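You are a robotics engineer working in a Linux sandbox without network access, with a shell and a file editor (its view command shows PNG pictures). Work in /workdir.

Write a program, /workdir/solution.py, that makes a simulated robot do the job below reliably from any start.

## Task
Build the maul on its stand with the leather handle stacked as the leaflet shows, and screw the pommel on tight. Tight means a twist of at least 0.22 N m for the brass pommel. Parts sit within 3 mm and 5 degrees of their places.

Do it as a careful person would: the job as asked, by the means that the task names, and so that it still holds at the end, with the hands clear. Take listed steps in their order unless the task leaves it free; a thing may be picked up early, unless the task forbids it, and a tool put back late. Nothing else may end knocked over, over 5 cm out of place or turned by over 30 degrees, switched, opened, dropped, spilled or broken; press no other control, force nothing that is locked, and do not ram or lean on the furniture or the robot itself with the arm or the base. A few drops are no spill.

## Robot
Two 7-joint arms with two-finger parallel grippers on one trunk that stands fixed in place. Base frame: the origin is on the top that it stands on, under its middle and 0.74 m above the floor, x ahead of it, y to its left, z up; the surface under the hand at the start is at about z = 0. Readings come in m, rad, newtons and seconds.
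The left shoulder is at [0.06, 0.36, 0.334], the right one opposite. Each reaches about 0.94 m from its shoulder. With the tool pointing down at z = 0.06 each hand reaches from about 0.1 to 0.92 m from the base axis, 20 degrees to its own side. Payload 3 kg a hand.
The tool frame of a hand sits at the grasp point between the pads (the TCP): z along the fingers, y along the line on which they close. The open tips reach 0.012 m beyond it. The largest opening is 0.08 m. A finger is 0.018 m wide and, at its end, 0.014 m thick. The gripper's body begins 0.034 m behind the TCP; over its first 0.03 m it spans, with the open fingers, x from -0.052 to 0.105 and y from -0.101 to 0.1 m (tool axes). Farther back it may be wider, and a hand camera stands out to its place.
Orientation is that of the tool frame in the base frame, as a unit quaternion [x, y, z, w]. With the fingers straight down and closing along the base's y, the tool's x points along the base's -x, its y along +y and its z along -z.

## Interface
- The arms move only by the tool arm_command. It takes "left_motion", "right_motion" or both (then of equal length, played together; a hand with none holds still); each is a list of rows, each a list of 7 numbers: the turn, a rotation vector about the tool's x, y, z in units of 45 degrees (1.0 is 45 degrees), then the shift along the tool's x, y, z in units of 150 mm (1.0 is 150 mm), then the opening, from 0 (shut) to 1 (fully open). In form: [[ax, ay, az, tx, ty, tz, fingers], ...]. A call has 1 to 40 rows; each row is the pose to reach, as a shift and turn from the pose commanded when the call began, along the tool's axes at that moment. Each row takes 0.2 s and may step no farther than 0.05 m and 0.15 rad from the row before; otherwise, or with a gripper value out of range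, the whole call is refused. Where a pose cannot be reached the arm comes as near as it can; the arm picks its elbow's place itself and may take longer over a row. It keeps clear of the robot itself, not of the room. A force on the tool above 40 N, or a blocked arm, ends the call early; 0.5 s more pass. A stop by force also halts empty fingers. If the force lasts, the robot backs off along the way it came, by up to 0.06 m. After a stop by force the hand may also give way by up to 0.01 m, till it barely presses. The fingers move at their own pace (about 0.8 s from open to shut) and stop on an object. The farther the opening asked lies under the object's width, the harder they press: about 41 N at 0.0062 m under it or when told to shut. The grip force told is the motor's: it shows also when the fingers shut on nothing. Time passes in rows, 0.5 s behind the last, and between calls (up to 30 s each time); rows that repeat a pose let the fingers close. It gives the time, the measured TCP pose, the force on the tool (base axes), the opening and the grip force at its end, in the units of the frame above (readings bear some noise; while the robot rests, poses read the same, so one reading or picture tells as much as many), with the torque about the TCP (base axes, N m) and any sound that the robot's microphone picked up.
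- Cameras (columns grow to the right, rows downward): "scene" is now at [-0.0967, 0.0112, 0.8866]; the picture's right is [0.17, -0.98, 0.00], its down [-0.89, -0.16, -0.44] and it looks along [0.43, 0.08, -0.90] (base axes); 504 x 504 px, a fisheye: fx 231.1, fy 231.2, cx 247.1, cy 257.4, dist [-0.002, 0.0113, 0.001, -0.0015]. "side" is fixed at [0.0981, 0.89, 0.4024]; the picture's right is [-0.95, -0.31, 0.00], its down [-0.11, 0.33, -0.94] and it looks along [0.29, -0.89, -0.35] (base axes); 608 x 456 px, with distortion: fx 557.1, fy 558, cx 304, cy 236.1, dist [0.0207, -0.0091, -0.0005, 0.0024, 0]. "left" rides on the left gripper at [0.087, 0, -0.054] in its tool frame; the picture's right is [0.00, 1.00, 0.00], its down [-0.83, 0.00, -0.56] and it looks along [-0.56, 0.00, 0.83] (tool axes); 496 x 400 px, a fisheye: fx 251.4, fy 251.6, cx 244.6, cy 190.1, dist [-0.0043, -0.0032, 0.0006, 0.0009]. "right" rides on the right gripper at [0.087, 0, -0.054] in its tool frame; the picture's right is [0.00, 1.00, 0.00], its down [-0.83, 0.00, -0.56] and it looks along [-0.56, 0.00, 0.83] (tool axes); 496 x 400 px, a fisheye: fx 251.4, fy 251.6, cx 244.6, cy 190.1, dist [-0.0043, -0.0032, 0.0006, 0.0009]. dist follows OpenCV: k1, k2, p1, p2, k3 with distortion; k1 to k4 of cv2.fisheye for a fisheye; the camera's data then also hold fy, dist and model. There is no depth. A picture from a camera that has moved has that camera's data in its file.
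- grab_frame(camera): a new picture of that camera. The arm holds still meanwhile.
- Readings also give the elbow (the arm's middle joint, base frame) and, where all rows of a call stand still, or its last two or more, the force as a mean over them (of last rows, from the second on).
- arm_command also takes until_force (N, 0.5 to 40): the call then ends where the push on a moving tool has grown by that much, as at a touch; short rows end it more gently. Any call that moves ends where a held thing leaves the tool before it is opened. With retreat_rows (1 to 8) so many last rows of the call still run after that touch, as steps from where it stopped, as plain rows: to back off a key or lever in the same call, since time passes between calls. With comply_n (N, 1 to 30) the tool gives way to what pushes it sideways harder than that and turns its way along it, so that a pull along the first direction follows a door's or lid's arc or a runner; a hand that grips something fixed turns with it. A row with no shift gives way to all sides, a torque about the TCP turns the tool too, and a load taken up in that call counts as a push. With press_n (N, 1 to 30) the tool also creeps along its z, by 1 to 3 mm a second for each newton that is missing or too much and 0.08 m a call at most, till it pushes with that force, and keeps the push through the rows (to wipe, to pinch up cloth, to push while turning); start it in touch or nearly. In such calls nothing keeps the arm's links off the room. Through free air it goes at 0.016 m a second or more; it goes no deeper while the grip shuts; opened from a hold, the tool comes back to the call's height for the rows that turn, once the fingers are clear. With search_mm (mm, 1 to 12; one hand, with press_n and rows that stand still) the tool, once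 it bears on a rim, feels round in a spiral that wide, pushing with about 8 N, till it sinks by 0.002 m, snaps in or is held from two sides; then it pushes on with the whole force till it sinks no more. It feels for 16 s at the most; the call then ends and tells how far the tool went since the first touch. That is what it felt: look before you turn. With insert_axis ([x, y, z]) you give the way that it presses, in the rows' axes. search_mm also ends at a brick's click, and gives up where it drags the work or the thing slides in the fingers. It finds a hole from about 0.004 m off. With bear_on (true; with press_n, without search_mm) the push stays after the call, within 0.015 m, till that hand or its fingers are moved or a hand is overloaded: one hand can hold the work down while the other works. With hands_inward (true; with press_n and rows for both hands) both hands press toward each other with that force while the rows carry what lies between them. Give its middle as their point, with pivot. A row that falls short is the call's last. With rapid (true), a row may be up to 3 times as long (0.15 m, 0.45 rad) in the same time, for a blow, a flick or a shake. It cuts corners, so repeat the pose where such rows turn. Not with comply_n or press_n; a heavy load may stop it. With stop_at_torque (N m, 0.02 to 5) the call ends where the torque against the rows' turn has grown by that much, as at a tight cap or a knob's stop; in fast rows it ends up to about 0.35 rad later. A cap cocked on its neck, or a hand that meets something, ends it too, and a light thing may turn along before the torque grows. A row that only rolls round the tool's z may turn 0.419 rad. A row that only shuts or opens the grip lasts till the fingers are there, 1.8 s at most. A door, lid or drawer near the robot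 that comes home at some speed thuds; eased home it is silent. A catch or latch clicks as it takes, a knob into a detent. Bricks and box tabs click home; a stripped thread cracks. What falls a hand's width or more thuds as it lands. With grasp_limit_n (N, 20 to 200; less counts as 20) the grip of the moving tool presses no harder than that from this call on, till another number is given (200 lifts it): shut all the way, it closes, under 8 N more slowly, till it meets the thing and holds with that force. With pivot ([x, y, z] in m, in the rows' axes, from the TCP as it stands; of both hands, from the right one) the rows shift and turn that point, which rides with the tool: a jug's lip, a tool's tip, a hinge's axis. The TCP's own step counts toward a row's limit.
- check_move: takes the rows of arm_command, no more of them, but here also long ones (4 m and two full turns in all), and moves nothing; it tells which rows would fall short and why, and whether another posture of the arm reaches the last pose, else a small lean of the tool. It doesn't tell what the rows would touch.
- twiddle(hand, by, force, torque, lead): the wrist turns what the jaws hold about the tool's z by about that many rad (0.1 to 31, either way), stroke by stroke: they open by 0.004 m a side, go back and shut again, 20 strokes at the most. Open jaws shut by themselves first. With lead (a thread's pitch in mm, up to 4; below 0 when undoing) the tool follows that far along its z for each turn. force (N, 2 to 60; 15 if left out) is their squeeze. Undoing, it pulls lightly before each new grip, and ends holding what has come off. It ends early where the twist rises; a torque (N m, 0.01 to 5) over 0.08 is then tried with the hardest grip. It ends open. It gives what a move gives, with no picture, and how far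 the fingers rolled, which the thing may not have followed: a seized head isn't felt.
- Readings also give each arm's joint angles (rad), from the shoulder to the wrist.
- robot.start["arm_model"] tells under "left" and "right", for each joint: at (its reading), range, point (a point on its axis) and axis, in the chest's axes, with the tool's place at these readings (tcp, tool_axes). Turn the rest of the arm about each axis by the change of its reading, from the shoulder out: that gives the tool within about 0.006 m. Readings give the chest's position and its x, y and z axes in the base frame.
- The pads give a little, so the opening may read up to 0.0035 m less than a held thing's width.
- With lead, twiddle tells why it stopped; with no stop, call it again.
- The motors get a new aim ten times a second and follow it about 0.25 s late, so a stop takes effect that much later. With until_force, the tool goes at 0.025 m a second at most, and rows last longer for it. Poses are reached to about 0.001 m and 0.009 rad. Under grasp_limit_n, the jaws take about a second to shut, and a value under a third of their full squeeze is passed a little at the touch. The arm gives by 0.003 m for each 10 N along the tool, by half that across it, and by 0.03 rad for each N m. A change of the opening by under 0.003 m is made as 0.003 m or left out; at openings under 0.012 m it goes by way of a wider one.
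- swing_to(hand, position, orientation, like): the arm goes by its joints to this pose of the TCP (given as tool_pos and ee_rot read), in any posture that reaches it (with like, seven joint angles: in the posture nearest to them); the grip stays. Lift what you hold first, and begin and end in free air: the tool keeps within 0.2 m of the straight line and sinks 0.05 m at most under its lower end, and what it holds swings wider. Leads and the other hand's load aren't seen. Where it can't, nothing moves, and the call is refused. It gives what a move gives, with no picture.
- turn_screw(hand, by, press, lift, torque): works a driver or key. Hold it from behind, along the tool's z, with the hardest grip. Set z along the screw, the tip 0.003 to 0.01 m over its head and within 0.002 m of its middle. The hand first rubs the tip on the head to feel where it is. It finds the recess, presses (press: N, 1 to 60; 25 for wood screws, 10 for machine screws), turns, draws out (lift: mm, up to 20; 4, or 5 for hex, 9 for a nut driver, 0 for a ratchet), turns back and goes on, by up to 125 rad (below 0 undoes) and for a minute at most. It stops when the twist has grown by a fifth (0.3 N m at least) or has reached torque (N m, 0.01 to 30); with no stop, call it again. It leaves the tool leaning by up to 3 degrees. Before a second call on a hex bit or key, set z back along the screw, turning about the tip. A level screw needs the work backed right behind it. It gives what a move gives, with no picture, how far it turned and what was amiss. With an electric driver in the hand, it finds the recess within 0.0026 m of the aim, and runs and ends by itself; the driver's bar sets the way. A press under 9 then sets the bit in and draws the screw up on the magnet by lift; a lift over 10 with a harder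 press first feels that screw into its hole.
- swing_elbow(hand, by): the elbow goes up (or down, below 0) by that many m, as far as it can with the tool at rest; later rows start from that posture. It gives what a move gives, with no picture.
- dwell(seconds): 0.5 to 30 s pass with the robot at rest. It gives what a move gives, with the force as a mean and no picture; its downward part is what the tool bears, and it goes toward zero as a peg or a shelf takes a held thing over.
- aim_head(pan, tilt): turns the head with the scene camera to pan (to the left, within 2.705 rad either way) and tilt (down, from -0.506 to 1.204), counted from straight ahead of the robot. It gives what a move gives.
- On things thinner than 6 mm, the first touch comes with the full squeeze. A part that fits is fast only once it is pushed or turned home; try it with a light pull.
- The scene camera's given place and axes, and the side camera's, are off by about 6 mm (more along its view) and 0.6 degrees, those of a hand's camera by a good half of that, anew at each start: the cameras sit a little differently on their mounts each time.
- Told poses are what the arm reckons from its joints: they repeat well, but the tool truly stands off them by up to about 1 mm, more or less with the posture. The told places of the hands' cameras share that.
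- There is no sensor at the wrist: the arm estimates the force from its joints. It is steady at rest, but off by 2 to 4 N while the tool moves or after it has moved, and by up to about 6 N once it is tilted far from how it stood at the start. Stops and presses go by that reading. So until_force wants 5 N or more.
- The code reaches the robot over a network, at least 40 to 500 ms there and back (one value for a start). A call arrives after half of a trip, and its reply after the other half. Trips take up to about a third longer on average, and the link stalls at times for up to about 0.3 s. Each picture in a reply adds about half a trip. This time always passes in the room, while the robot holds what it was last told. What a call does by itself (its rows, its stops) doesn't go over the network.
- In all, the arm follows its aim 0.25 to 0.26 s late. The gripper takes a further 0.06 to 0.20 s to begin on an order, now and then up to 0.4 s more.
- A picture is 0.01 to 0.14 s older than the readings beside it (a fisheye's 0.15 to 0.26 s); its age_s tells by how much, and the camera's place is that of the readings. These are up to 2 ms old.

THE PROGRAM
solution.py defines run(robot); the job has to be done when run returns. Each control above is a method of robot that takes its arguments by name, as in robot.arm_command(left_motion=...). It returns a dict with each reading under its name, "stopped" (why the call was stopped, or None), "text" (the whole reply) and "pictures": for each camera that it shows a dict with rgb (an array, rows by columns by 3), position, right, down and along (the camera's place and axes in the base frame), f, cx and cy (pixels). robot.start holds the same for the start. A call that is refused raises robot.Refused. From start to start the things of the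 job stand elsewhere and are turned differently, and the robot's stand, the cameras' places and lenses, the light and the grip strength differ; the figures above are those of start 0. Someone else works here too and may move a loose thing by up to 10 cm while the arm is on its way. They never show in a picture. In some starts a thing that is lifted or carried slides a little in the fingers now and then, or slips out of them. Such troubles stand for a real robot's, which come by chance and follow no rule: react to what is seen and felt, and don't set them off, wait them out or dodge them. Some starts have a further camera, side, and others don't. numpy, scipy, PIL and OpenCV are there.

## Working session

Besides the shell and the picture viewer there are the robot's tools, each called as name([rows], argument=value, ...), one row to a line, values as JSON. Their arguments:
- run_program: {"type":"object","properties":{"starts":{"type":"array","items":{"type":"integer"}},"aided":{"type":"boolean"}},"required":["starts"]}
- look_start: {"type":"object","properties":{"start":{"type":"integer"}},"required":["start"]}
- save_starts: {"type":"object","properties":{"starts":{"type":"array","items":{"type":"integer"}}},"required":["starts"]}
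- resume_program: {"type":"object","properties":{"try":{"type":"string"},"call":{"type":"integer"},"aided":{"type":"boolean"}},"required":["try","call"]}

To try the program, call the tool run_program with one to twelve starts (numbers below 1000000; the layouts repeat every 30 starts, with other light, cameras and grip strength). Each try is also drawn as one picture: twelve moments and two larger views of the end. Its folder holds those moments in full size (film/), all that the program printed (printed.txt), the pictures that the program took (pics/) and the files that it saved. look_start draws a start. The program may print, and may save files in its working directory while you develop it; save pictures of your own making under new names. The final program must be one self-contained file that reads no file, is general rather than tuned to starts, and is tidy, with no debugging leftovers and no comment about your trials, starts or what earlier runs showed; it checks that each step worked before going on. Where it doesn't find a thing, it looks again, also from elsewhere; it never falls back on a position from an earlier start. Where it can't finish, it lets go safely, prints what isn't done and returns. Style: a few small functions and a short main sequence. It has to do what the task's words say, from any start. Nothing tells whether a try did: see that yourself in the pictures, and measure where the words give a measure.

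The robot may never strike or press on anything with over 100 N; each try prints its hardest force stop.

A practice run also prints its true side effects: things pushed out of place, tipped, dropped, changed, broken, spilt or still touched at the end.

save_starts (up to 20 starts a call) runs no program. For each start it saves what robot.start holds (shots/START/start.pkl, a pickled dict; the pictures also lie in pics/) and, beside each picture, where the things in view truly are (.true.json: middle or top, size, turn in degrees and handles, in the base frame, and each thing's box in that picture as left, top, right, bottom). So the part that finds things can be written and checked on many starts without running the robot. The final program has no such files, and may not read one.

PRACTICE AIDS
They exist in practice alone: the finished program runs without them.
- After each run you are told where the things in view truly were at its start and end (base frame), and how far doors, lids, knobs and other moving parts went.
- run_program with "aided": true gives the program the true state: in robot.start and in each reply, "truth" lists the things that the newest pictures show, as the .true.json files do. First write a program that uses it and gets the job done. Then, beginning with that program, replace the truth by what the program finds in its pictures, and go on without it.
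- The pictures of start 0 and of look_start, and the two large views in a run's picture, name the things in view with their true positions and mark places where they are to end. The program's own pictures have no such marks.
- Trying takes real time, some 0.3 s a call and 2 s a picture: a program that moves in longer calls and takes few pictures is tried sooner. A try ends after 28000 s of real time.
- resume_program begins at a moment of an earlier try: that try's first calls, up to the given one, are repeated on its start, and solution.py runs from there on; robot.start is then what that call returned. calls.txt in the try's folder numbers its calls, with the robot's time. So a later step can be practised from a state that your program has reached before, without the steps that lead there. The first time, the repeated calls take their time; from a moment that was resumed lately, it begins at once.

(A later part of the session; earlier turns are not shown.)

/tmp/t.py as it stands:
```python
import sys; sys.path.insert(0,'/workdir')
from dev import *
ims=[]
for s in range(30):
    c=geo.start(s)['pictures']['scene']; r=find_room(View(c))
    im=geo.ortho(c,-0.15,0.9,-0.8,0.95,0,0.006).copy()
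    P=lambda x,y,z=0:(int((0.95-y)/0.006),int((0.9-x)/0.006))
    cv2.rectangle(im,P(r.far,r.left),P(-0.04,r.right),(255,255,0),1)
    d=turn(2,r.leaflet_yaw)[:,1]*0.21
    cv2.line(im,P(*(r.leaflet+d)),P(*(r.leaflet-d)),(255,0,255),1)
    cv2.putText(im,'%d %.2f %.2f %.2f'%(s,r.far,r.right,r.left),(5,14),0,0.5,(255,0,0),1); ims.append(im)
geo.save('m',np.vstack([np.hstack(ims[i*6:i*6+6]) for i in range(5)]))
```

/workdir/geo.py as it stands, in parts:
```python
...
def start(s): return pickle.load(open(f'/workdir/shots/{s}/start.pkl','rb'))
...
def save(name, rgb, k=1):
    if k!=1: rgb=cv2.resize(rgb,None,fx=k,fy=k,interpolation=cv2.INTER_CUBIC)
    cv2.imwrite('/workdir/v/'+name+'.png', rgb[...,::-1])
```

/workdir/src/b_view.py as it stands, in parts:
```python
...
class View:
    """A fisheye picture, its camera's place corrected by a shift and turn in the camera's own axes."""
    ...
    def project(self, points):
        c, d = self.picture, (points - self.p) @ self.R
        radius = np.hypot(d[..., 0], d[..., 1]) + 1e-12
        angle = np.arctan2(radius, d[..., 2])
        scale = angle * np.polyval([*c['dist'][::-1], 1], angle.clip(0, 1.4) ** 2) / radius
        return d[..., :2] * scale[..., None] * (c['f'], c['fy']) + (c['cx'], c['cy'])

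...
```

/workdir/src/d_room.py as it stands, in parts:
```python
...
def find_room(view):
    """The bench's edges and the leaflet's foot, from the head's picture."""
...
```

```bash
cd /workdir && cat src/a_head.py src/b_view.py src/c_arm.py
```

```text
"""Build the maul on its stand as the leaflet shows, and screw the pommel on tight."""
from dataclasses import dataclass, field, replace

import cv2
import numpy as np
from scipy.optimize import least_squares
from scipy.sparse.csgraph import dijkstra
from scipy.spatial.transform import Rotation

UP = np.array([0.0, 0.0, 1.0])
RANDOM = np.random.default_rng(0)


class Trouble(Exception):
    """A step did not work out."""


def turn(axis, angle):
    """Rotation matrices about x, y or z (0, 1, 2)."""
    c, s = np.cos(angle), np.sin(angle)
    i, j = (axis + 1) % 3, (axis + 2) % 3
    R = np.zeros(np.shape(angle) + (3, 3))
    R[..., axis, axis], R[..., i, i], R[..., j, j], R[..., j, i], R[..., i, j] = 1, c, c, s, -s
    return R


def tool(yaw, lean=0.0):
    """Fingers down, the camera looking toward yaw; lean swings the fingers back under the camera."""
    return turn(2, yaw) @ turn(1, np.pi + np.asarray(lean))


def wrap(angle, period=2 * np.pi):
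    return (angle + period / 2) % period - period / 2


def norm(v):
    return np.linalg.norm(v, axis=-1)


def unit(v):
    return v / (norm(v)[..., None] + 1e-12)


def apply(R, v):
    return np.einsum('...ij,...j->...i', R, v)


def balls(a, b, count, radius):
    """A row of balls (x, y, z, radius) from a to b."""
    return np.c_[np.linspace(a, b, count), np.full(count, radius)]


# ---------------------------------------------------------------- pictures

class View:
    """A fisheye picture, its camera's place corrected by a shift and turn in the camera's own axes."""

    def __init__(self, picture, mount=np.zeros(6)):
        self.picture = picture
        axes = Rotation.from_matrix(np.array([picture['right'], picture['down'], picture['along']]).T).as_matrix()
        self.p = picture['position'] + axes @ mount[:3]
        self.R = axes @ Rotation.from_rotvec(mount[3:]).as_matrix()
        self.rgb = picture['rgb'].astype(np.float32)
        self.blurred = {}

    def project(self, points):
        c, d = self.picture, (points - self.p) @ self.R
        radius = np.hypot(d[..., 0], d[..., 1]) + 1e-12
        angle = np.arctan2(radius, d[..., 2])
        scale = angle * np.polyval([*c['dist'][::-1], 1], angle.clip(0, 1.4) ** 2) / radius
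        return d[..., :2] * scale[..., None] * (c['f'], c['fy']) + (c['cx'], c['cy'])

    def shows(self, points):
        """Whether points fall in the picture, clear of its dark corners and of the gripper's body."""
        u, v = np.moveaxis(self.project(points), -1, 0)
        inside = np.hypot(u - self.picture['cx'], v - self.picture['cy']) < 0.97 * self.picture['f']
        return inside & (abs(u - self.rgb.shape[1] / 2) < self.rgb.shape[1] / 2 - 3) & (v > 3) & (v < 0.85 * len(self.rgb))

    def sample(self, pixels, blur=0.6):
        """Colours at pixels, with a finer grid than the picture's."""
        if blur not in self.blurred:
            self.blurred[blur] = cv2.GaussianBlur(cv2.resize(self.rgb, None, fx=3, fy=3, interpolation=cv2.INTER_CUBIC), None, 3 * blur)
        flat = (3 * pixels + 1).astype(np.float32).reshape(-1, 2)
        grid = np.resize(flat, (len(flat) // 512 + 1, 512, 2))
        found = cv2.remap(self.blurred[blur], grid, None, cv2.INTER_LINEAR, borderMode=cv2.BORDER_REPLICATE)
        return found.reshape(-1, 3)[:len(flat)].reshape(*pixels.shape[:-1], 3)

    def colours(self, points, blur=0.6):
        return self.sample(self.project(points), blur)


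def plane(xs, ys, z):
    """A level grid of points, x along its rows."""
    return np.stack([*np.meshgrid(xs, ys, indexing='ij'), np.full((len(xs), len(ys)), z)], -1)


# ---------------------------------------------------------------- arms

UPPER, FORE, ELBOW, WRIST, HAND = 0.316, 0.384, 0.0825, 0.088, 0.207
LINKS = [(0, balls((0, -.07, 0), (0, .07, 0), 3, .062)),
         (1, balls((0, 0, .08), (0, 0, .24), 3, .065)),
         (3, np.r_[balls((0, -.055, 0), (0, .055, 0), 2, .06), balls((-ELBOW, 0, .07), (-ELBOW, 0, .17), 3, .06)]),
         (4, np.r_[balls((0, .07, -.15), (0, .075, 0), 4, .045), balls((0, 0, 0), (0, .03, 0), 2, .055)])]
GRIPPER = np.r_[balls((0, 0, -.24), (0, 0, -.125), 4, .05),
                balls((0, -.075, -.075), (0, .075, -.075), 5, .033),
                balls((0, -.085, -.052), (0, .085, -.052), 9, .02),
                [[.087, 0, -.056, .02], [.055, 0, -.07, .012], [-.04, 0, -.049, .016]]]
CAMERA, SIGHT = np.array([0.087, 0, -0.054]), np.array([-0.42, 0, 0.907])
YAWS = np.radians(np.arange(-180, 180, 15))
EASY = np.array([0.0, -0.1, 0.0, 2.1, 0.0, 1.1, 0.0])


def fingers(opening):
    """The two fingers as balls in the tool frame."""
    one = np.array([[-.004, .007, .005, .007], [.004, .007, .005, .007], [0, .011, -.007, .01], [0, .016, -.022, .012]])
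    one[:, 1] += opening / 2
    return np.r_[one, one * (1, -1, 1, 1)]


def placed(shape, p, R):
    """Balls given in the frame (p, R), in the base frame."""
    centres = p[..., None, :] + shape[:, :3] @ np.swapaxes(R, -1, -2)
    return np.concatenate([centres, np.broadcast_to(shape[:, 3:], centres.shape[:-1] + (1,))], -1)


def post_gap(body, posts):
    """Least distance from balls to upright cylinders (x, y, radius, top)."""
    posts = np.reshape(posts, (-1, 4))
    side = norm(body[..., None, :2] - posts[:, :2]) - posts[:, 2]
    over = body[..., None, 2] - posts[:, 3]
    gap = np.hypot(side.clip(0), over.clip(0)) + np.maximum(side, over).clip(None, 0) - body[..., None, 3]
    return gap.min((-1, -2), initial=1.0)


def ball_gap(a, b):
    return (norm(a[..., :, None, :3] - b[..., None, :, :3]) - a[..., :, None, 3] - b[..., None, :, 3]).min((-1, -2))


@dataclass
class Room:
    """The bench's edges (walls behind and to the right, a shelf to the left) and the leaflet's foot."""
    far: float
    right: float
    left: float
    leaflet: np.ndarray
    leaflet_yaw: float

    def gap(self, body):
        x, y, z, r = np.moveaxis(body, -1, 0)
        deep, wide, _ = np.moveaxis((body[..., :3] - self.leaflet) @ turn(2, self.leaflet_yaw), -1, 0)
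        sheet = np.maximum(0.43 * z - 0.9 * deep, z - 0.285)
        sheet = np.hypot(sheet.clip(0), (abs(wide) - 0.215).clip(0))
        return (np.minimum.reduce([self.far - x, y - self.right, self.left + 0.08 - y, sheet]) - r).min(-1)


class Arm:
    """One arm: its readings, its kinematics and its moves."""

    def __init__(self, shop, side):
        model = shop.readings['arm_model'][side]
        self.shop, self.side = shop, side
        self.shoulder = np.add(model['point'][0], shop.readings['chest position'])
        self.limits = np.array(model['range']).T
        self.sign = np.where(np.arange(7) % 2, 1.0, np.sign(model['axis'][0][2]))
        self.opening, self.load, self.mount = 0.08, np.zeros((0, 4)), np.zeros(6)
        self.home = np.array([self.shoulder[0] + 0.37, 0.9 * self.shoulder[1], 0.42])
        postures = self.postures(self.home, tool(0.0, 0.3)).reshape(-1, 7)
        self.rest = postures[np.nanargmin(norm(postures - EASY))]

    p = property(lambda self: np.array(self.read('tool_pos')))
    R = property(lambda self: Rotation.from_quat(self.read('ee_rot')).as_matrix())
    q = property(lambda self: np.array(self.read('joint angles')))
    other = property(lambda self: self.shop.left if self.side == 'right' else self.shop.right)

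    def read(self, name):
        return self.shop.readings[f'{self.side}_{name}']

    def frames(self, q):
        """Place and axes of each link; the last is the tool."""
        steps = [(0, 0, 0), (0, 0, 0), (0, 0, UPPER), (ELBOW, 0, 0), (-ELBOW, 0, FORE), (0, 0, 0), (-WRIST, 0, HAND)]
        p, R, out = self.shoulder, np.eye(3), []
        for k, step in enumerate(steps):
            p, R = p + R @ np.array(step, float), R @ turn(1 if k % 2 else 2, q[..., k] * self.sign[k])
            out.append((np.broadcast_to(p, R.shape[:-1]), R))
        return out

    def body(self, q, hand=None):
        frames = self.frames(q)
        hand = np.r_[fingers(self.opening), self.load] if hand is None else hand
        shapes = LINKS + [(6, np.r_[GRIPPER, hand])]
        return np.concatenate([placed(shape, *frames[k]) for k, shape in shapes], -2)

    def postures(self, p, R):
        """Joint angles for each tool pose, over a sweep of the last joint; NaN where there are none."""
        u7 = np.linspace(*self.limits[:, 6], 48) * self.sign[6]
        R6 = R[..., None, :, :] @ turn(2, -u7)
        v = apply(np.swapaxes(R6, -1, -2), (p - self.shoulder)[..., None, :]) - (-WRIST, 0, HAND)
        a, b = np.hypot(UPPER, ELBOW), np.hypot(FORE, ELBOW)
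        with np.errstate(invalid='ignore'):
            u4 = np.arccos((norm(v) ** 2 - a * a - b * b) / (2 * a * b)) + np.arcsin(ELBOW / a) + np.arcsin(ELBOW / b)
            v4 = turn(1, -u4) @ np.array([ELBOW, 0, UPPER]) + (-ELBOW, 0, FORE)
            bend = np.arccos(v4[..., 2] / np.hypot(v[..., 0], v[..., 2]))
        out = []
        for wrist in (1, -1):
            u6 = wrap(wrist * bend - np.arctan2(v[..., 0], v[..., 2]) - 1.3) + 1.3
            w = apply(turn(1, u6), v)
            u5 = wrap(np.arctan2(0, v4[..., 0]) - np.arctan2(w[..., 1], w[..., 0]))
            M = R6 @ turn(1, -u6) @ turn(2, -u5) @ turn(1, -u4)
            for s in (1, -1):
                u1, u3 = np.arctan2(s * M[..., 1, 2], s * M[..., 0, 2]), np.arctan2(s * M[..., 2, 1], -s * M[..., 2, 0])
                u2 = s * np.arccos(M[..., 2, 2].clip(-1, 1))
                out.append(np.stack([u1, u2, u3, u4, u5, u6, u7 + 0 * u1], -1) * self.sign)
        q = np.concatenate(out, -2)
        q[~((self.slack(q) > 0.04) & (abs(q[..., 4]) < 2.2) & (q[..., 3] > 0.55))] = np.nan
        return q

    def slack(self, q):
        return np.minimum(q - self.limits[0], self.limits[1] - q).min(-1)

    def clearance(self, q, posts, other, hand=None):
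        """Room to spare (m) from the furniture, the robot itself and the given things."""
        body = self.body(q, hand)
        trunk = [(*arm.shoulder[:2], r, top) for arm in (self, self.other) for r, top in ((.08, .14), (.068, .34))]
        return np.minimum.reduce([
            self.shop.room.gap(body[..., 3:, :]) - 0.012,
            (body[..., 2] - body[..., 3]).min(-1),
            post_gap(body[..., 6:, :], trunk + [(-.04, 0, .05, 1.0)]) - 0.015,
            ball_gap(body[..., :6, :], body[..., 11:, :]) - 0.015,
            ball_gap(body[..., 3:, :], self.other.body(other)) - 0.02,
            post_gap(body[..., 6:, :], posts) - 0.004])

    def choose(self, p, R, shifts=(), posts=None, hand=None, cost=0.0):
        """Rank tool poses by how well the arm holds them, also when shifted: (cost, index, posture)."""
        posts = self.shop.posts() if posts is None else posts
        q = np.array([self.postures(p + shift, R) for shift in [0.0, *shifts]])
        index, sweep = np.nonzero(~np.isnan(q).any((0, -1)))
        q = q[:, index, sweep]
        cost = (np.broadcast_to(cost, len(R))[index] + (q[0] - EASY) ** 2 @ (.1, .1, .25, .05, .25, .1, .06)
                + 6 * (0.3 - self.slack(q).min(0)).clip(0) + 0.1 * abs(q[0] - self.q).max(-1)
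                + 10 * (abs(q - q[0]).max((0, -1)) - 0.5).clip(0))
        ranked, order = [], np.argsort(cost)
        for batch in np.array_split(order, len(order) // 150 + 1):
            if len(batch) == 0 or len(ranked) > 20 and cost[batch[0]] > sorted(c for c, _, _ in ranked)[10]:
                break
            spare = self.clearance(q[:, batch], posts, self.other.rest, hand).min(0)
            ranked += [(cost[k] + 60 * max(0.02 - s, 0), index[k], q[0, k]) for k, s in zip(batch, spare) if s > 0]
        return sorted(ranked, key=lambda choice: choice[0])

    def passable(self, a, b, posts):
        """Whether the straight swing between two postures is clear and stays near the tool's line."""
        path = np.linspace(a, b, int(abs(a - b).max() / 0.03) + 3)
        tcp = self.frames(path)[-1][0]
        if norm(tcp - np.linspace(tcp[0], tcp[-1], len(tcp))).max() > 0.15:
            return False
        spare = self.clearance(path, posts, self.other.q)
        away = np.minimum(norm(tcp - tcp[0]), norm(tcp - tcp[-1]))
        wanted = np.minimum(min(spare[0], spare[-1], 0.003) - 0.002 + 0.15 * away, 0.006 + 0.05 * away.clip(0, 0.1))
        return (spare >= wanted).all() and tcp[:, 2].min() > min(tcp[0, 2], tcp[-1, 2]) - 0.03

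    def route(self, goal):
        """Postures to swing through to the goal, by a lazily checked road map."""
        start, posts = self.q, self.shop.posts()
        if self.passable(start, goal, posts):
            return [goal]
        mix = RANDOM.random((400, 2))
        nodes = start + mix[:, :1] * (goal - start)
        nodes += mix[:, 1:] ** 2 * (self.rest - nodes) + RANDOM.normal(0, 0.25, nodes.shape) * RANDOM.random((400, 1))
        nodes = nodes[self.slack(nodes) > 0.05]
        nodes = np.r_[[start, goal], nodes[self.clearance(nodes, posts, self.other.q) > 0.015][:120]]
        length, clear = norm(nodes[:, None] - nodes) + 0.5, set()
        for _ in range(300):
            before = dijkstra(length, indices=1, return_predecessors=True)[1]
            path = [0]
            while before[path[-1]] >= 0:
                path.append(before[path[-1]])
            if path[-1] != 1:
                break
            for a, b in zip(path, path[1:]):
                if (a, b) not in clear and not self.passable(nodes[a], nodes[b], posts):
                    length[a, b] = length[b, a] = 0
                    break
                clear.add((a, b))
            else:
                return nodes[path[1:]]
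        raise Trouble(f'no free way for the {self.side} arm')

    def swing(self, goal):
        if abs(self.q - goal).max() < 0.02:
            return
        for q in self.route(goal):
            p, R = self.frames(q)[-1]
            self.shop.call('swing_to', hand=self.side, position=p.tolist(), like=q.tolist(),
                           orientation=Rotation.from_matrix(R).as_quat().tolist())
            if abs(self.q - q).max() > 0.3:
                raise Trouble(f'the {self.side} arm stopped on its way')

    def take_up(self, choices):
        """Swing to the first of the ranked choices that can be reached; gives its index."""
        self.other.swing(self.other.rest)
        for _, index, q in choices[:1] + choices[3:30:9]:
            try:
                self.swing(q)
                return index
            except Trouble as trouble:
                print(trouble)
        raise Trouble(f'the {self.side} arm cannot get there')

    def go(self, p, R, shifts=()):
        """Bring the tool to the best of the given poses."""
        R = np.reshape(R, (-1, 3, 3))
        return self.take_up(self.choose(np.broadcast_to(p, (len(R), 3)), R, shifts))

    def move(self, p=None, R=None, step=0.025, opening=None, **options):
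        """Straight to a pose nearby; gives False if the call was stopped on the way."""
        self.opening = self.opening if opening is None else opening
        shift = np.zeros(3) if p is None else self.R.T @ (p - self.p)
        spin = np.zeros(3) if R is None else Rotation.from_matrix(self.R.T @ R).as_rotvec()
        count = int(np.clip(np.ceil(max(norm(shift) / step, norm(spin) / 0.12)), 1, 39))
        parts = [*np.arange(1, count + 1) / count, 1.0]
        rows = [np.r_[k * spin / (np.pi / 4), k * shift / 0.15, self.opening / 0.08].tolist() for k in parts]
        return not self.shop.call('arm_command', **{f'{self.side}_motion': rows}, **options)['stopped']

    def grip(self, opening, **options):
        """Open or shut the fingers; gives the opening they come to."""
        self.opening = opening
        self.shop.call('arm_command', **{f'{self.side}_motion': [[0.0] * 6 + [opening / 0.08]]}, **options)
        return self.read('width')

    def look(self):
        return View(self.shop.robot.grab_frame(camera=self.side)['pictures'][self.side], self.mount)

    def look_at(self, point, distance, yaws=YAWS, leans=(0.25, 0.45, 0.65)):
        """Bring the camera to that distance from a point, and take a picture."""
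        R = tool(*np.meshgrid(yaws, leans)).reshape(-1, 3, 3)
        self.take_up(self.choose(point - R @ (CAMERA + distance * SIGHT), R))
        return self.look()
```

```bash
cd /workdir && cat src/d_room.py solution.py dev.py rec.py mont.py geo.py
```

```text
def hue(rgb):
    """Red over green and blue over green, in logs: the same in light and shade."""
    log = np.log(rgb.clip(0) + 4)
    return log[..., ::2] - log[..., 1:2]


def mat_colour(rgb):
    """The colour of the bench's green mat among the given colours."""
    rgb = rgb.reshape(-1, 3)
    greenness = -hue(rgb).max(-1) - 0.5 * hue(rgb).sum(-1)
    return np.median(rgb[greenness > np.percentile(greenness, 92) - 0.12], 0)


def find_room(view):
    """The bench's edges and the leaflet's foot, from the head's picture."""
    grid = plane(np.arange(0.0, 0.95, 0.004), np.arange(-0.95, 0.95, 0.004), 0.0)
    rgb = view.colours(grid, 0.8)
    green = mat_colour(rgb[:175, 100:-100])
    tint = hue(rgb) - hue(green)
    mat = cv2.morphologyEx((norm(tint) < 0.13).astype(np.uint8), cv2.MORPH_OPEN, np.ones((5, 5)))
    xs, ys = grid[mat.sum(1) > 30, 0, 0], grid[0, mat.sum(0) > 20, 1]
    if len(xs) < 100 or len(ys) < 200:
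        raise Trouble('the bench is not in view')
    paper = ((rgb[..., 2] > 1.3 * green[2]) & (tint[..., 0] > 0.13) & (tint[..., 1] > -0.12)).astype(np.float32) - mat
    best = (-1.0,)
    for yaw in np.radians(np.arange(-24, 25, 2)):
        spun = (grid - (0.5, 0, 0)) @ turn(2, -yaw) + (0.5, 0, 0)
        cells = ((spun - grid[0, 0]) / 0.004)[..., 1::-1].astype(np.float32)
        strip = cv2.blur(cv2.remap(paper, cells, None, cv2.INTER_LINEAR), (105, 3))
        foot = (np.roll(strip, -2, 0) - np.roll(strip, 2, 0)) * (abs(grid[..., 0] - 0.5) < 0.16) * (abs(grid[..., 1]) < 0.4)
        best = max(best, (foot.max(), yaw, *spun.reshape(-1, 3)[foot.argmax()]))
    return Room(xs.max(), ys.min(), ys.max(), np.array(best[2:]), best[1])
import sys; sys.path.insert(0,'/workdir')
from dev import *
from rec import Rec
class Shop:
    def __init__(s,robot):
        s.robot=robot; s.readings=dict(robot.start); s.room=find_room(View(robot.start['pictures']['scene'])); s.left=Arm(s,'left'); s.right=Arm(s,'right'); s.extra=[(0.35,0.4,0.25,0.22)]
    def posts(s): return s.extra
    def call(s,name,**kw):
        try: r=getattr(s.robot,name)(**kw)
        except s.robot.Refused as e: raise Trouble(str(e))
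        s.readings.update(r); return r
def run(robot):
    robot=Rec(robot,110,200); S=Shop(robot); room=S.room; L,R=S.left,S.right
    th={(t['name'],tuple(t['centre'])):t for t in robot.things}
    st=[t for t in robot.things if 'stand' in t['name']][0]; c=np.array([*st['centre'][:2],0.025])
    for a in (L,R): a.move(np.r_[a.p[:2],0.38],step=0.045)
    for a,pts in ((L,[(0.5,room.left-0.22),(0.3,room.left-0.13),(0.3,room.left-0.42)]),(R,[(0.33,room.right+0.22),(0.17,-0.14),(0.33,room.right+0.48)])):
        for x,y in pts:
            try: a.look_at(np.array([x,y,0.0]),0.39)
            except Trouble as e: print(e)
    rod=[t for t in robot.start['truth'] if 'rod' in t['name']]
    S.extra=[(*t['centre'][:2],0.03,t['foot_top_z'][1]) for t in robot.start['truth']]
    for a,sg in ((R,1),(L,-1)):
        for yaw,lean in ((1.5,0.0),(0.5,0.75),(-0.7,0.0),(0.3,-0.15)):
            try: a.look_at(c,0.18,sg*(yaw+np.array([-0.25,0,0.25])),[lean])
            except Trouble as e: print(e)
    T=robot.start['truth']
    def pregrasp(t):
        Y,Ln=[v.ravel() for v in np.meshgrid(YAWS,np.radians([0,15,30,42]))]; Rs=tool(Y,Ln)
        p=np.array([*t['centre'][:2],max(t['foot_top_z'][1],0.015)+0.05])+np.r_[RANDOM.normal(0,0.002,2),0]
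        ch=[(a.choose(np.tile(p,(len(Rs),1)),Rs,hand=fingers(0.08),cost=1.5*Ln**2),a) for a in (L,R)]
        c,a=min([x for x in ch if x[0]],key=lambda x:x[0][0][0]); a.take_up(c); a.look()
    def rodview(t,d):
        L.look_at(np.array(t['centre'])*[1,1,0]+[0,0,0.01]-np.array([0,0.05*(t['centre'][1]>0.6),0]),d,leans=(-0.1,0.1,0.3,0.5))
    S.extra=[(*t['centre'][:2],0.035,t['foot_top_z'][1]) for t in T]
    parts=[t for t in T if t['name'] not in('maul stand','maul rod')]
    k=int(abs(L.robot0)*1e4)%5 if hasattr(L,'robot0') else int(robot.start['left_tool_pos'][0]*1e4)%4
    todo=[t for i,t in enumerate(parts) if t['tilt'] or i%4==k]
    for t in T:
        if t['name']=='maul rod':
            for d in (0.3,0.22) if t['tilt'] else (0.36,):
                try: rodview(t,d)
                except Trouble as e: print(e)
    for t in sorted(todo,key=lambda t:-t['centre'][1]):
        try: pregrasp(t)
        except (Trouble,ValueError) as e: print(t['name'],t['centre'],e)
import glob,time,sys,os,pickle,json
for _f in sorted(glob.glob('/workdir/src/[a-y]_*.py')): exec(compile(open(_f).read(),_f,'exec'))
import geo
np.set_printoptions(precision=4,suppress=True,linewidth=200)
import time,sys,os,pickle
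import numpy as np
class Rec:
    """dev wrapper: limits calls and real time, logs calls, stores pictures with readings and truth"""
    def __init__(s, robot, calls=600, seconds=900):
        s._r, s._n, s._t0, s._t = robot, calls, time.time(), time.time()+seconds
        s.start, s.Refused, s.last, s._k = robot.start, robot.Refused, dict(robot.start), 0
        s.things=robot.start.get('truth',[])
        s._log=open('log.txt','w'); os.makedirs('rec',exist_ok=True)
    def note(s,*a): print(*a,file=s._log,flush=True)
    def __getattr__(s, name):
        def f(**kw):
            s._n -= 1; s._k+=1
            if s._n < 0 or time.time() > s._t: raise SystemExit('guard')
            fr=sys._getframe(1); names=[]
            while fr and fr.f_code.co_name!='run': names.append(fr.f_code.co_name); fr=fr.f_back
            tag='<'.join(n for n in names if n not in('call','<listcomp>','<lambda>','<genexpr>'))
            t=time.time()
            try: r=getattr(s._r, name)(**kw)
            except s.Refused as e:
                s.note(s._k,name,tag,'REFUSED',e); s._k-=1; raise
            s.last.update({k:v for k,v in r.items() if k!='pictures'})
            if 'truth' in r: s.things=r['truth']
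            side=kw.get('hand') or kw.get('camera') or ('left' if 'left_motion' in kw else 'right')
            if name=='grab_frame':
                pickle.dump(dict(pic=r['pictures'][side],tag=tag,side=side,read={k:v for k,v in s.last.items() if k not in('pictures','text')}),open('rec/%03d.pkl'%s._k,'wb'))
                s.note(s._k,'PIC',side,tag)
            else:
                ex=[l for l in r['text'].split('\n') if not l.startswith(('left_','right_','chest','head pan','time:','left joints','right joints'))]
                g=lambda k:r.get(side+'_'+k)
                s.note(s._k,'t=%s'%r.get('time'),'real %.0f'%(time.time()-s._t0),name,side,tag,g('tool_pos'),'w',g('width'),'F',g('contact_force'),{k:v for k,v in kw.items() if 'motion' not in k and k not in('hand','position','like','orientation')} or '',' | '.join(ex)[:400])
            return r
        return f
import cv2,glob,numpy as np,sys,pickle
# mont.py rundirs(comma) cols scale [slice | idx list | tag substring]
f=[]
for r in sys.argv[1].split(','): f+=sorted(glob.glob(f'/workdir/runs/*{r}/rec/*.pkl'))
cols=int(sys.argv[2]); k=float(sys.argv[3])
if len(sys.argv)>4:
    a=sys.argv[4]
    if ':' in a: f=f[slice(*[int(x) if x else None for x in a.split(':')])]
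    elif a[0].isdigit(): f=[x for x in f if int(x.split('/')[-1][:-4]) in map(int,a.split(','))]
    else: f=[x for x in f if a in pickle.load(open(x,'rb'))['tag']]
ims=[]
for x in f:
    d=pickle.load(open(x,'rb')); i=d['pic']['rgb'][...,::-1]
    if d['side'] in('left','right'): i=i[::-1,::-1]
    i=cv2.resize(i,(int(496*k),int(400*k)),interpolation=cv2.INTER_CUBIC if k>1 else cv2.INTER_AREA)
    cv2.putText(i,x.split('/')[-3][9:]+'/'+x.split('/')[-1][:-4]+d['side'][0]+' '+d['tag'][5:40],(4,14),0,0.45,(0,255,255),1); ims.append(i)
while len(ims)%cols: ims.append(ims[0]*0)
cv2.imwrite('/workdir/v/m.png',np.vstack([np.hstack(ims[i:i+cols]) for i in range(0,len(ims),cols)]))
import numpy as np, cv2, json, pickle
def rays(c, uv):
    uv = np.asarray(uv, float).reshape(-1, 2)
    K = np.array([[c['f'],0,c['cx']],[0,c.get('fy',c['f']),c['cy']],[0,0,1.]])
    if c.get('model')=='fisheye':
        x = (uv - [K[0,2],K[1,2]])/[K[0,0],K[1,1]]
        td = np.linalg.norm(x,axis=1); t = td.copy(); k=c['dist']
        for _ in range(8): t = td/(1+k[0]*t**2+k[1]*t**4+k[2]*t**6+k[3]*t**8)
        d = np.c_[x/np.maximum(td,1e-9)[:,None]*np.sin(t)[:,None], np.cos(t)]
    else:
        x = cv2.undistortPoints(uv[:,None], K, np.array(c['dist']))[:,0]
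        d = np.c_[x, np.ones(len(x))]; d/=np.linalg.norm(d,axis=1)[:,None]
    return d @ np.array([c['right'],c['down'],c['along']])
def project(c, P):
    P = np.asarray(P,float); sh=P.shape[:-1]
    d = (P.reshape(-1,3)-c['position']) @ np.array([c['right'],c['down'],c['along']]).T
    K = np.array([[c['f'],0,c['cx']],[0,c.get('fy',c['f']),c['cy']],[0,0,1.]])
    if c.get('model')=='fisheye':
        r = np.hypot(d[:,0],d[:,1]); t=np.arctan2(r,d[:,2]); k=c['dist']
        td = t*(1+k[0]*t**2+k[1]*t**4+k[2]*t**6+k[3]*t**8)
        uv = d[:,:2]*(td/np.maximum(r,1e-12))[:,None]*[K[0,0],K[1,1]]+[K[0,2],K[1,2]]
    else:
        uv = cv2.projectPoints(d,np.zeros(3),np.zeros(3),K,np.array(c['dist']))[0][:,0]
    return uv.reshape(*sh,2)
def onz(c, uv, z):
    d = rays(c,uv); return c['position'] + d*((z-c['position'][2])/d[:,2])[:,None]
def tri(cs, uvs):
    A=np.zeros((3,3)); b=np.zeros(3)
    for c,uv in zip(cs,uvs):
        d=rays(c,uv)[0]; M=np.eye(3)-np.outer(d,d); A+=M; b+=M@c['position']
    return np.linalg.solve(A,b)
def ortho(c, x0,x1,y0,y1,z,res):
    xs=np.arange(x1,x0,-res); ys=np.arange(y1,y0,-res)
    X,Y=np.meshgrid(xs,ys,indexing='ij')
    uv=project(c,np.stack([X,Y,np.full_like(X,z)],-1)).astype(np.float32)
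    return cv2.remap(c['rgb'],uv[...,0],uv[...,1],cv2.INTER_CUBIC)
def start(s): return pickle.load(open(f'/workdir/shots/{s}/start.pkl','rb'))
def load(path):
    c=json.load(open(path[:-4]+'.json'))
    for k in ('position','right','down','along','dist'): c[k]=np.array(c[k])
    c['rgb']=cv2.imread(path)[...,::-1].copy(); return c
def save(name, rgb, k=1):
    if k!=1: rgb=cv2.resize(rgb,None,fx=k,fy=k,interpolation=cv2.INTER_CUBIC)
    cv2.imwrite('/workdir/v/'+name+'.png', rgb[...,::-1])
```

```bash
cd /workdir/runs && ls; for s in 17 24 5 14 8; do echo == $s; grep -n -i -E "stopp|force|REFUSED|block" 011_start$s/log.txt | cut -c1-420 | head -14; done
```

```text
003_start16
004_start0
005_start0
006_start0
007_start0
008_start0
009_start0
010_start0
010_start16
010_start3
011_start10
011_start14
011_start17
011_start19
011_start21
011_start23
011_start24
011_start25
011_start26
011_start5
011_start6
011_start8
== 17
36:36 t=45.1 real 35 swing_to left swing<take_up<look_at<rodview [0.3407, 0.6056, 0.2146] w 0.0799 F [-1.3, -2.8, 1.4]  stops so far: 1, the hardest at 40 N | stopped (left hand): the force on the tool passed its limit at 40 N (the readings are from after the stop); the commanded pose is now the measured one
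38:38 t=46.4 real 36 swing_to left swing<take_up<pregrasp [0.3424, 0.604, 0.2133] w 0.0799 F [0.7, 0.6, 0.3]  stops so far: 2, the hardest at 40 N | stopped (left hand): the force on the tool passed its limit at 40 N (the readings are from after the stop); the commanded pose is now the measured one
== 24
34:34 t=37.6 real 29 swing_to left swing<take_up<look_at<rodview [0.3584, 0.5634, 0.2285] w 0.08 F [2.0, -0.8, -1.0]  stops so far: 1, the hardest at 40 N | stopped (left hand): the force on the tool passed its limit at 40 N (the readings are from after the stop); the commanded pose is now the measured one
36:36 t=38.8 real 30 swing_to left swing<take_up<look_at<rodview [0.3664, 0.5688, 0.2166] w 0.08 F [1.8, 0.9, 0.1]  stops so far: 2, the hardest at 40 N | stopped (left hand): the force on the tool passed its limit at 40 N (the readings are from after the stop); the commanded pose is now the measured one
38:38 t=40.0 real 32 swing_to left swing<take_up<pregrasp [0.3749, 0.5661, 0.2157] w 0.08 F [0.3, -0.2, 0.1]  stops so far: 3, the hardest at 56 N | stopped (left hand): the force on the tool passed its limit at 56 N (the readings are from after the stop); the commanded pose is now the measured one
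39:39 t=41.0 real 33 swing_to left swing<take_up<pregrasp [0.387, 0.5577, 0.2111] w 0.08 F [2.0, -7.7, 1.3]  stops so far: 4, the hardest at 89 N | stopped (left hand): the force on the tool passed its limit at 89 N (the readings are from after the stop); the commanded pose is now the measured one
40:40 t=42.4 real 33 swing_to left swing<take_up<pregrasp [0.3883, 0.558, 0.2116] w 0.08 F [-0.1, -0.2, -0.1]  stops so far: 5, the hardest at 89 N | stopped (left hand): the force on the tool passed its limit at 40 N (the readings are from after the stop); the commanded pose is now the measured one
== 5
37:37 t=45.5 real 36 swing_to left swing<take_up<pregrasp [0.3335, 0.5779, 0.2029] w 0.08 F [0.7, -0.8, -0.4]  the left wrist leant on something, up to 41 N | stops so far: 1, the hardest at 40 N | stopped (left hand): the force on the tool passed its limit at 40 N (the readings are from after the stop); the commanded pose is now the measured one
39:39 t=47.0 real 37 swing_to left swing<take_up<pregrasp [0.33, 0.5768, 0.2034] w 0.08 F [1.7, -0.2, -2.2]  the left wrist leant on something, up to 33 N | stops so far: 2, the hardest at 40 N | stopped (left hand): the arm was blocked (hand on something outside); the commanded pose is now the measured one
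== 14
37:37 t=45.9 real 33 swing_to left swing<take_up<pregrasp [0.2919, 0.533, 0.0766] w 0.0802 F [-0.2, -1.2, -1.8]  the left wrist leant on something, up to 25 N | stops so far: 1 | stopped (left hand): the arm was blocked; the commanded pose is now the measured one
39:39 t=48.5 real 36 swing_to left swing<take_up<pregrasp [0.2882, 0.5428, 0.0898] w 0.0802 F [0.1, -1.0, -3.8]  the left wrist leant on something, up to 38 N | stops so far: 2, the hardest at 40 N | stopped (left hand): the force on the tool passed its limit at 40 N (the readings are from after the stop); the commanded pose is now the measured one
== 8
```

```bash
cd /workdir && cat > /tmp/a.py <<'E'
from dev import *
for s in (17,24,5,14,8,0,16,3):
    st=geo.start(s); r=find_room(View(st['pictures']['scene'])); print(s,r)
E
PYTHONPATH=/workdir python /tmp/a.py; ls runs/011_start17 runs/011_start17/film; sed -n 33,42p runs/011_start17/log.txt | cut -c1-200; cat runs/011_start5/log.txt | sed -n 34,42p | cut -c1-200
```

```text
runs/011_start17:
calls.txt
film
film.png
log.txt
pics
printed.txt
rec
solution.py

runs/011_start17/film:
00_0s.png
01_6s.png
02_12s.png
03_17s.png
04_25s.png
05_30s.png
06_30s.png
07_36s.png
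08_44s.png
09_50s.png
10_56s.png
11_60s.png
33 PIC left look<look_at
34 t=43.8 real 33 swing_to left swing<take_up<look_at<rodview [0.3407, 0.6049, 0.22] w 0.0799 F [3.2, -0.3, -0.8]  
35 PIC left look<look_at<rodview
36 t=45.1 real 35 swing_to left swing<take_up<look_at<rodview [0.3407, 0.6056, 0.2146] w 0.0799 F [-1.3, -2.8, 1.4]  stops so far: 1, the hardest at 40 N | stopped (left hand): the force on the tool p
37 PIC left look<look_at<rodview
38 t=46.4 real 36 swing_to left swing<take_up<pregrasp [0.3424, 0.604, 0.2133] w 0.0799 F [0.7, 0.6, 0.3]  stops so far: 2, the hardest at 40 N | stopped (left hand): the force on the tool passed its 
39 t=48.3 real 37 swing_to left swing<take_up<pregrasp [0.348, 0.5026, 0.0713] w 0.0799 F [0.1, 1.6, -1.0]  stops so far: 2, the hardest at 40 N
40 PIC left look<pregrasp
41 t=49.7 real 39 swing_to left swing<take_up<pregrasp [0.3697, 0.4881, 0.0985] w 0.0799 F [-0.9, 0.2, 0.3]  stops so far: 2, the hardest at 40 N
42 t=50.9 real 39 swing_to left swing<take_up<pregrasp [0.3894, 0.3895, 0.1297] w 0.0799 F [0.1, 1.2, -1.2]  stops so far: 2, the hardest at 40 N
34 t=42.5 real 33 swing_to left swing<take_up<look_at<rodview [0.3483, 0.4826, 0.2893] w 0.08 F [2.6, -1.3, -1.2]  
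35 PIC left look<look_at<rodview
36 t=44.2 real 35 swing_to left swing<take_up<pregrasp [0.3726, 0.5966, 0.3203] w 0.08 F [2.0, -0.5, -1.6]  
37 t=45.5 real 36 swing_to left swing<take_up<pregrasp [0.3335, 0.5779, 0.2029] w 0.08 F [0.7, -0.8, -0.4]  the left wrist leant on something, up to 41 N | stops so far: 1, the hardest at 40 N | stopp
38 PIC left look<pregrasp
39 t=47.0 real 37 swing_to left swing<take_up<pregrasp [0.33, 0.5768, 0.2034] w 0.08 F [1.7, -0.2, -2.2]  the left wrist leant on something, up to 33 N | stops so far: 2, the hardest at 40 N | stopped
40 t=50.2 real 40 swing_to left swing<take_up<pregrasp [0.4554, 0.4484, 0.1837] w 0.08 F [-0.5, 0.3, 0.1]  stops so far: 2, the hardest at 40 N
41 t=51.5 real 41 swing_to left swing<take_up<pregrasp [0.4572, 0.4168, 0.135] w 0.08 F [-0.9, 0.4, -0.8]  stops so far: 2, the hardest at 40 N
42 PIC left look<pregraspTraceback (most recent call last):
  File "/tmp/a.py", line 1, in <module>
    from dev import *
  File "/workdir/dev.py", line 2, in <module>
    for _f in sorted(glob.glob('/workdir/src/[a-y]_*.py')): exec(compile(open(_f).read(),_f,'exec'))
                                                            ~~~~^^^^^^^^^^^^^^^^^^^^^^^^^^^^^^^^^^^^
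  File "/workdir/src/a_head.py", line 4, in <module>
    import cv2
ModuleNotFoundError: No module named 'cv2'
```

look_start(start=17)

```text
time: 0.0
left_tool_pos: [0.618, 0.2194, 0.3127]
left_ee_rot: [0.0, 1.0, 0.0, 0.0]
left_contact_force: [0.0, 0.0, 0.0]
left_ft_torque: [0.0, 0.0, 0.0]
left_width: 0.0799
left_grasp_force: 0.1
left_joint angles: [0.176, 0.101, 0.073, 1.993, -0.009, 1.047, 0.253]
left_elbow: [0.1711, 0.334, 0.64]
right_tool_pos: [0.5073, -0.211, 0.2557]
right_ee_rot: [-0.001, 1.0, -0.001, 0.001]
right_contact_force: [0.0, 0.0, 0.0]
right_ft_torque: [0.0, 0.0, 0.0]
right_width: 0.0799
right_grasp_force: 0.0
right_joint angles: [-0.187, -0.143, 0.506, 2.428, 0.091, 0.841, 0.251]
right_elbow: [0.093, -0.3259, 0.6571]
chest position: [-0.0001, 0.0001, 0.334]
chest axes: [[1.0, 0.0004, 0.0], [-0.0004, 1.0, 0.0], [0.0, 0.0, 1.0]]
head pan, tilt: [0.058, 0.859]
pictures: runs/012_start17/pics/000_scene.png, runs/012_start17/pics/000_right.png, runs/012_start17/pics/000_left.png, runs/012_start17/pics/000_side.png
```

```bash
cd /workdir && echo $PYTHONPATH; cp /tmp/a.py t.py; python t.py; python -c "
import cv2,numpy as np
a=[cv2.imread('runs/012_start17/pics/000_%s.png'%n) for n in ('scene','side')]
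print([x.shape for x in a])"
```

```text
17 Room(far=np.float64(0.6960000000000001), right=np.float64(-0.5379999999999996), left=np.float64(0.6780000000000015), leaflet=array([0.4394, 0.0159, 0.    ]), leaflet_yaw=np.float64(0.03490658503988659))
24 Room(far=np.float64(0.74), right=np.float64(-0.5739999999999996), left=np.float64(0.6300000000000014), leaflet=array([0.5005, 0.014 , 0.    ]), leaflet_yaw=np.float64(-0.03490658503988659))
5 Room(far=np.float64(0.736), right=np.float64(-0.5419999999999996), left=np.float64(0.6620000000000015), leaflet=array([0.5241, 0.1109, 0.    ]), leaflet_yaw=np.float64(0.03490658503988659))
14 Room(far=np.float64(0.748), right=np.float64(-0.5499999999999996), left=np.float64(0.6700000000000015), leaflet=array([ 0.508 , -0.0374,  0.    ]), leaflet_yaw=np.float64(0.10471975511965978))
8 Room(far=np.float64(0.744), right=np.float64(-0.5379999999999996), left=np.float64(0.6700000000000015), leaflet=array([0.457 , 0.0846, 0.    ]), leaflet_yaw=np.float64(0.03490658503988659))
0 Room(far=np.float64(0.764), right=np.float64(-0.5739999999999996), left=np.float64(0.6300000000000014), leaflet=array([0.5291, 0.0472, 0.    ]), leaflet_yaw=np.float64(-0.10471975511965978))
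16 Room(far=np.float64(0.748), right=np.float64(-0.5379999999999996), left=np.float64(0.6620000000000015), leaflet=array([0.4849, 0.0895, 0.    ]), leaflet_yaw=np.float64(0.03490658503988659))
3 Room(far=np.float64(0.76), right=np.float64(-0.6339999999999997), left=np.float64(0.5700000000000014), leaflet=array([ 0.548, -0.082,  0.   ]), leaflet_yaw=np.float64(0.0))
[(504, 504, 3), (456, 608, 3)]
```

View /workdir/runs/011_start17/film.png

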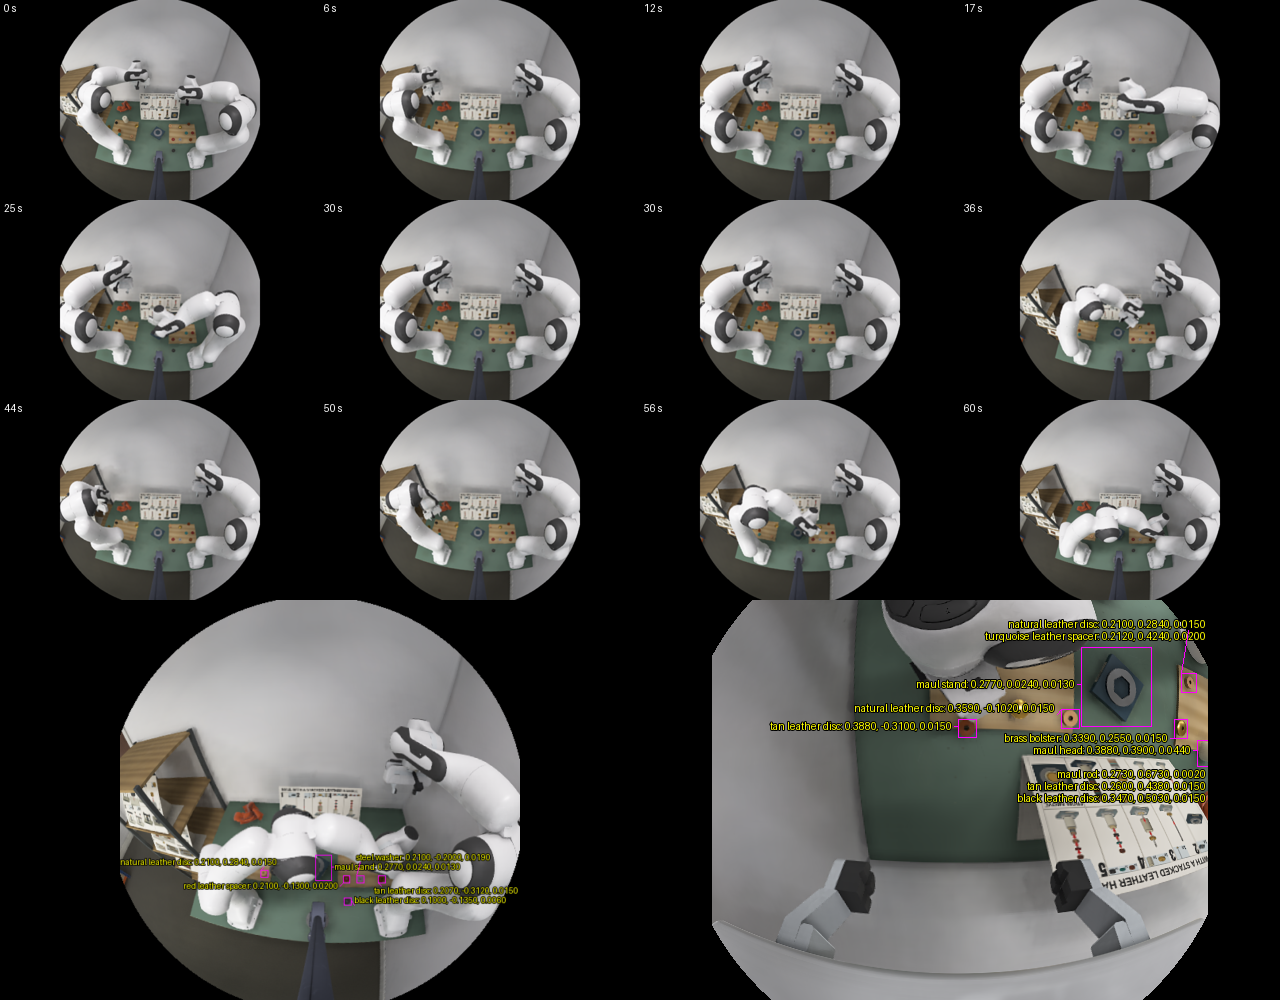

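```bash
cd /workdir && cat > t.py <<'E'
from dev import *
ims=[]
for s in (17,24,5,14,8,0,16,3):
    st=geo.start(s); c=st['pictures']['scene']; r=find_room(View(c))
    im=cv2.resize(c['rgb'],None,fx=2,fy=2,interpolation=cv2.INTER_CUBIC)
    for y,col in ((r.left,(255,0,0)),(r.left+0.08,(255,255,0))):
      for x in np.arange(0.0,0.9,0.1):
        P=np.array([[x,y,z] for z in np.arange(0,0.5,0.05)])
        for u in geo.project(c,P): cv2.circle(im,tuple((2*u).astype(int).tolist()),1,col,-1)
    ims.append(im[100:700,0:400])
geo.save('m',np.vstack([np.hstack(ims[:4]),np.hstack(ims[4:])]))
E
python t.py
```

```text
(no output)
```

View /workdir/v/m.png

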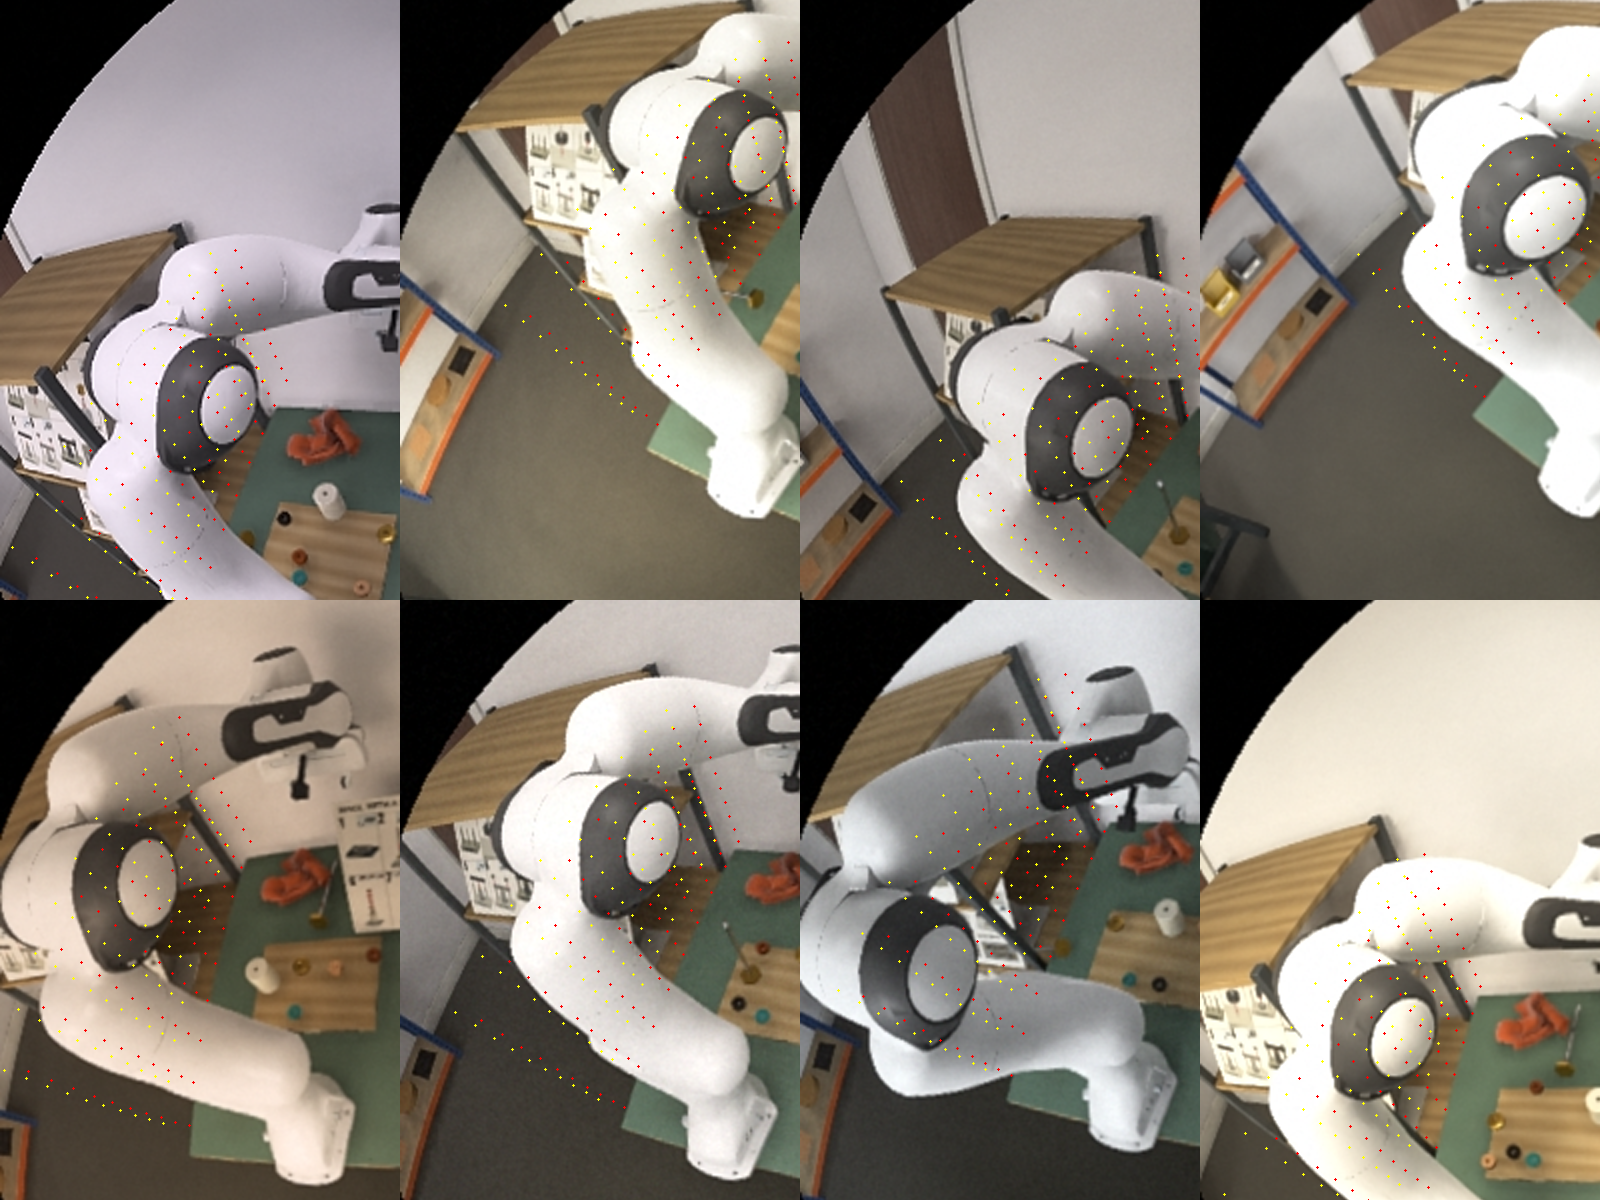

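```bash
cd /workdir && python mont.py 011_start17,011_start24 3 1 rodview && cp v/m.png v/m1.png && python mont.py 011_start17,011_start24,011_start5 3 1 4,6,5,7,8
```

```text
(no output)
```

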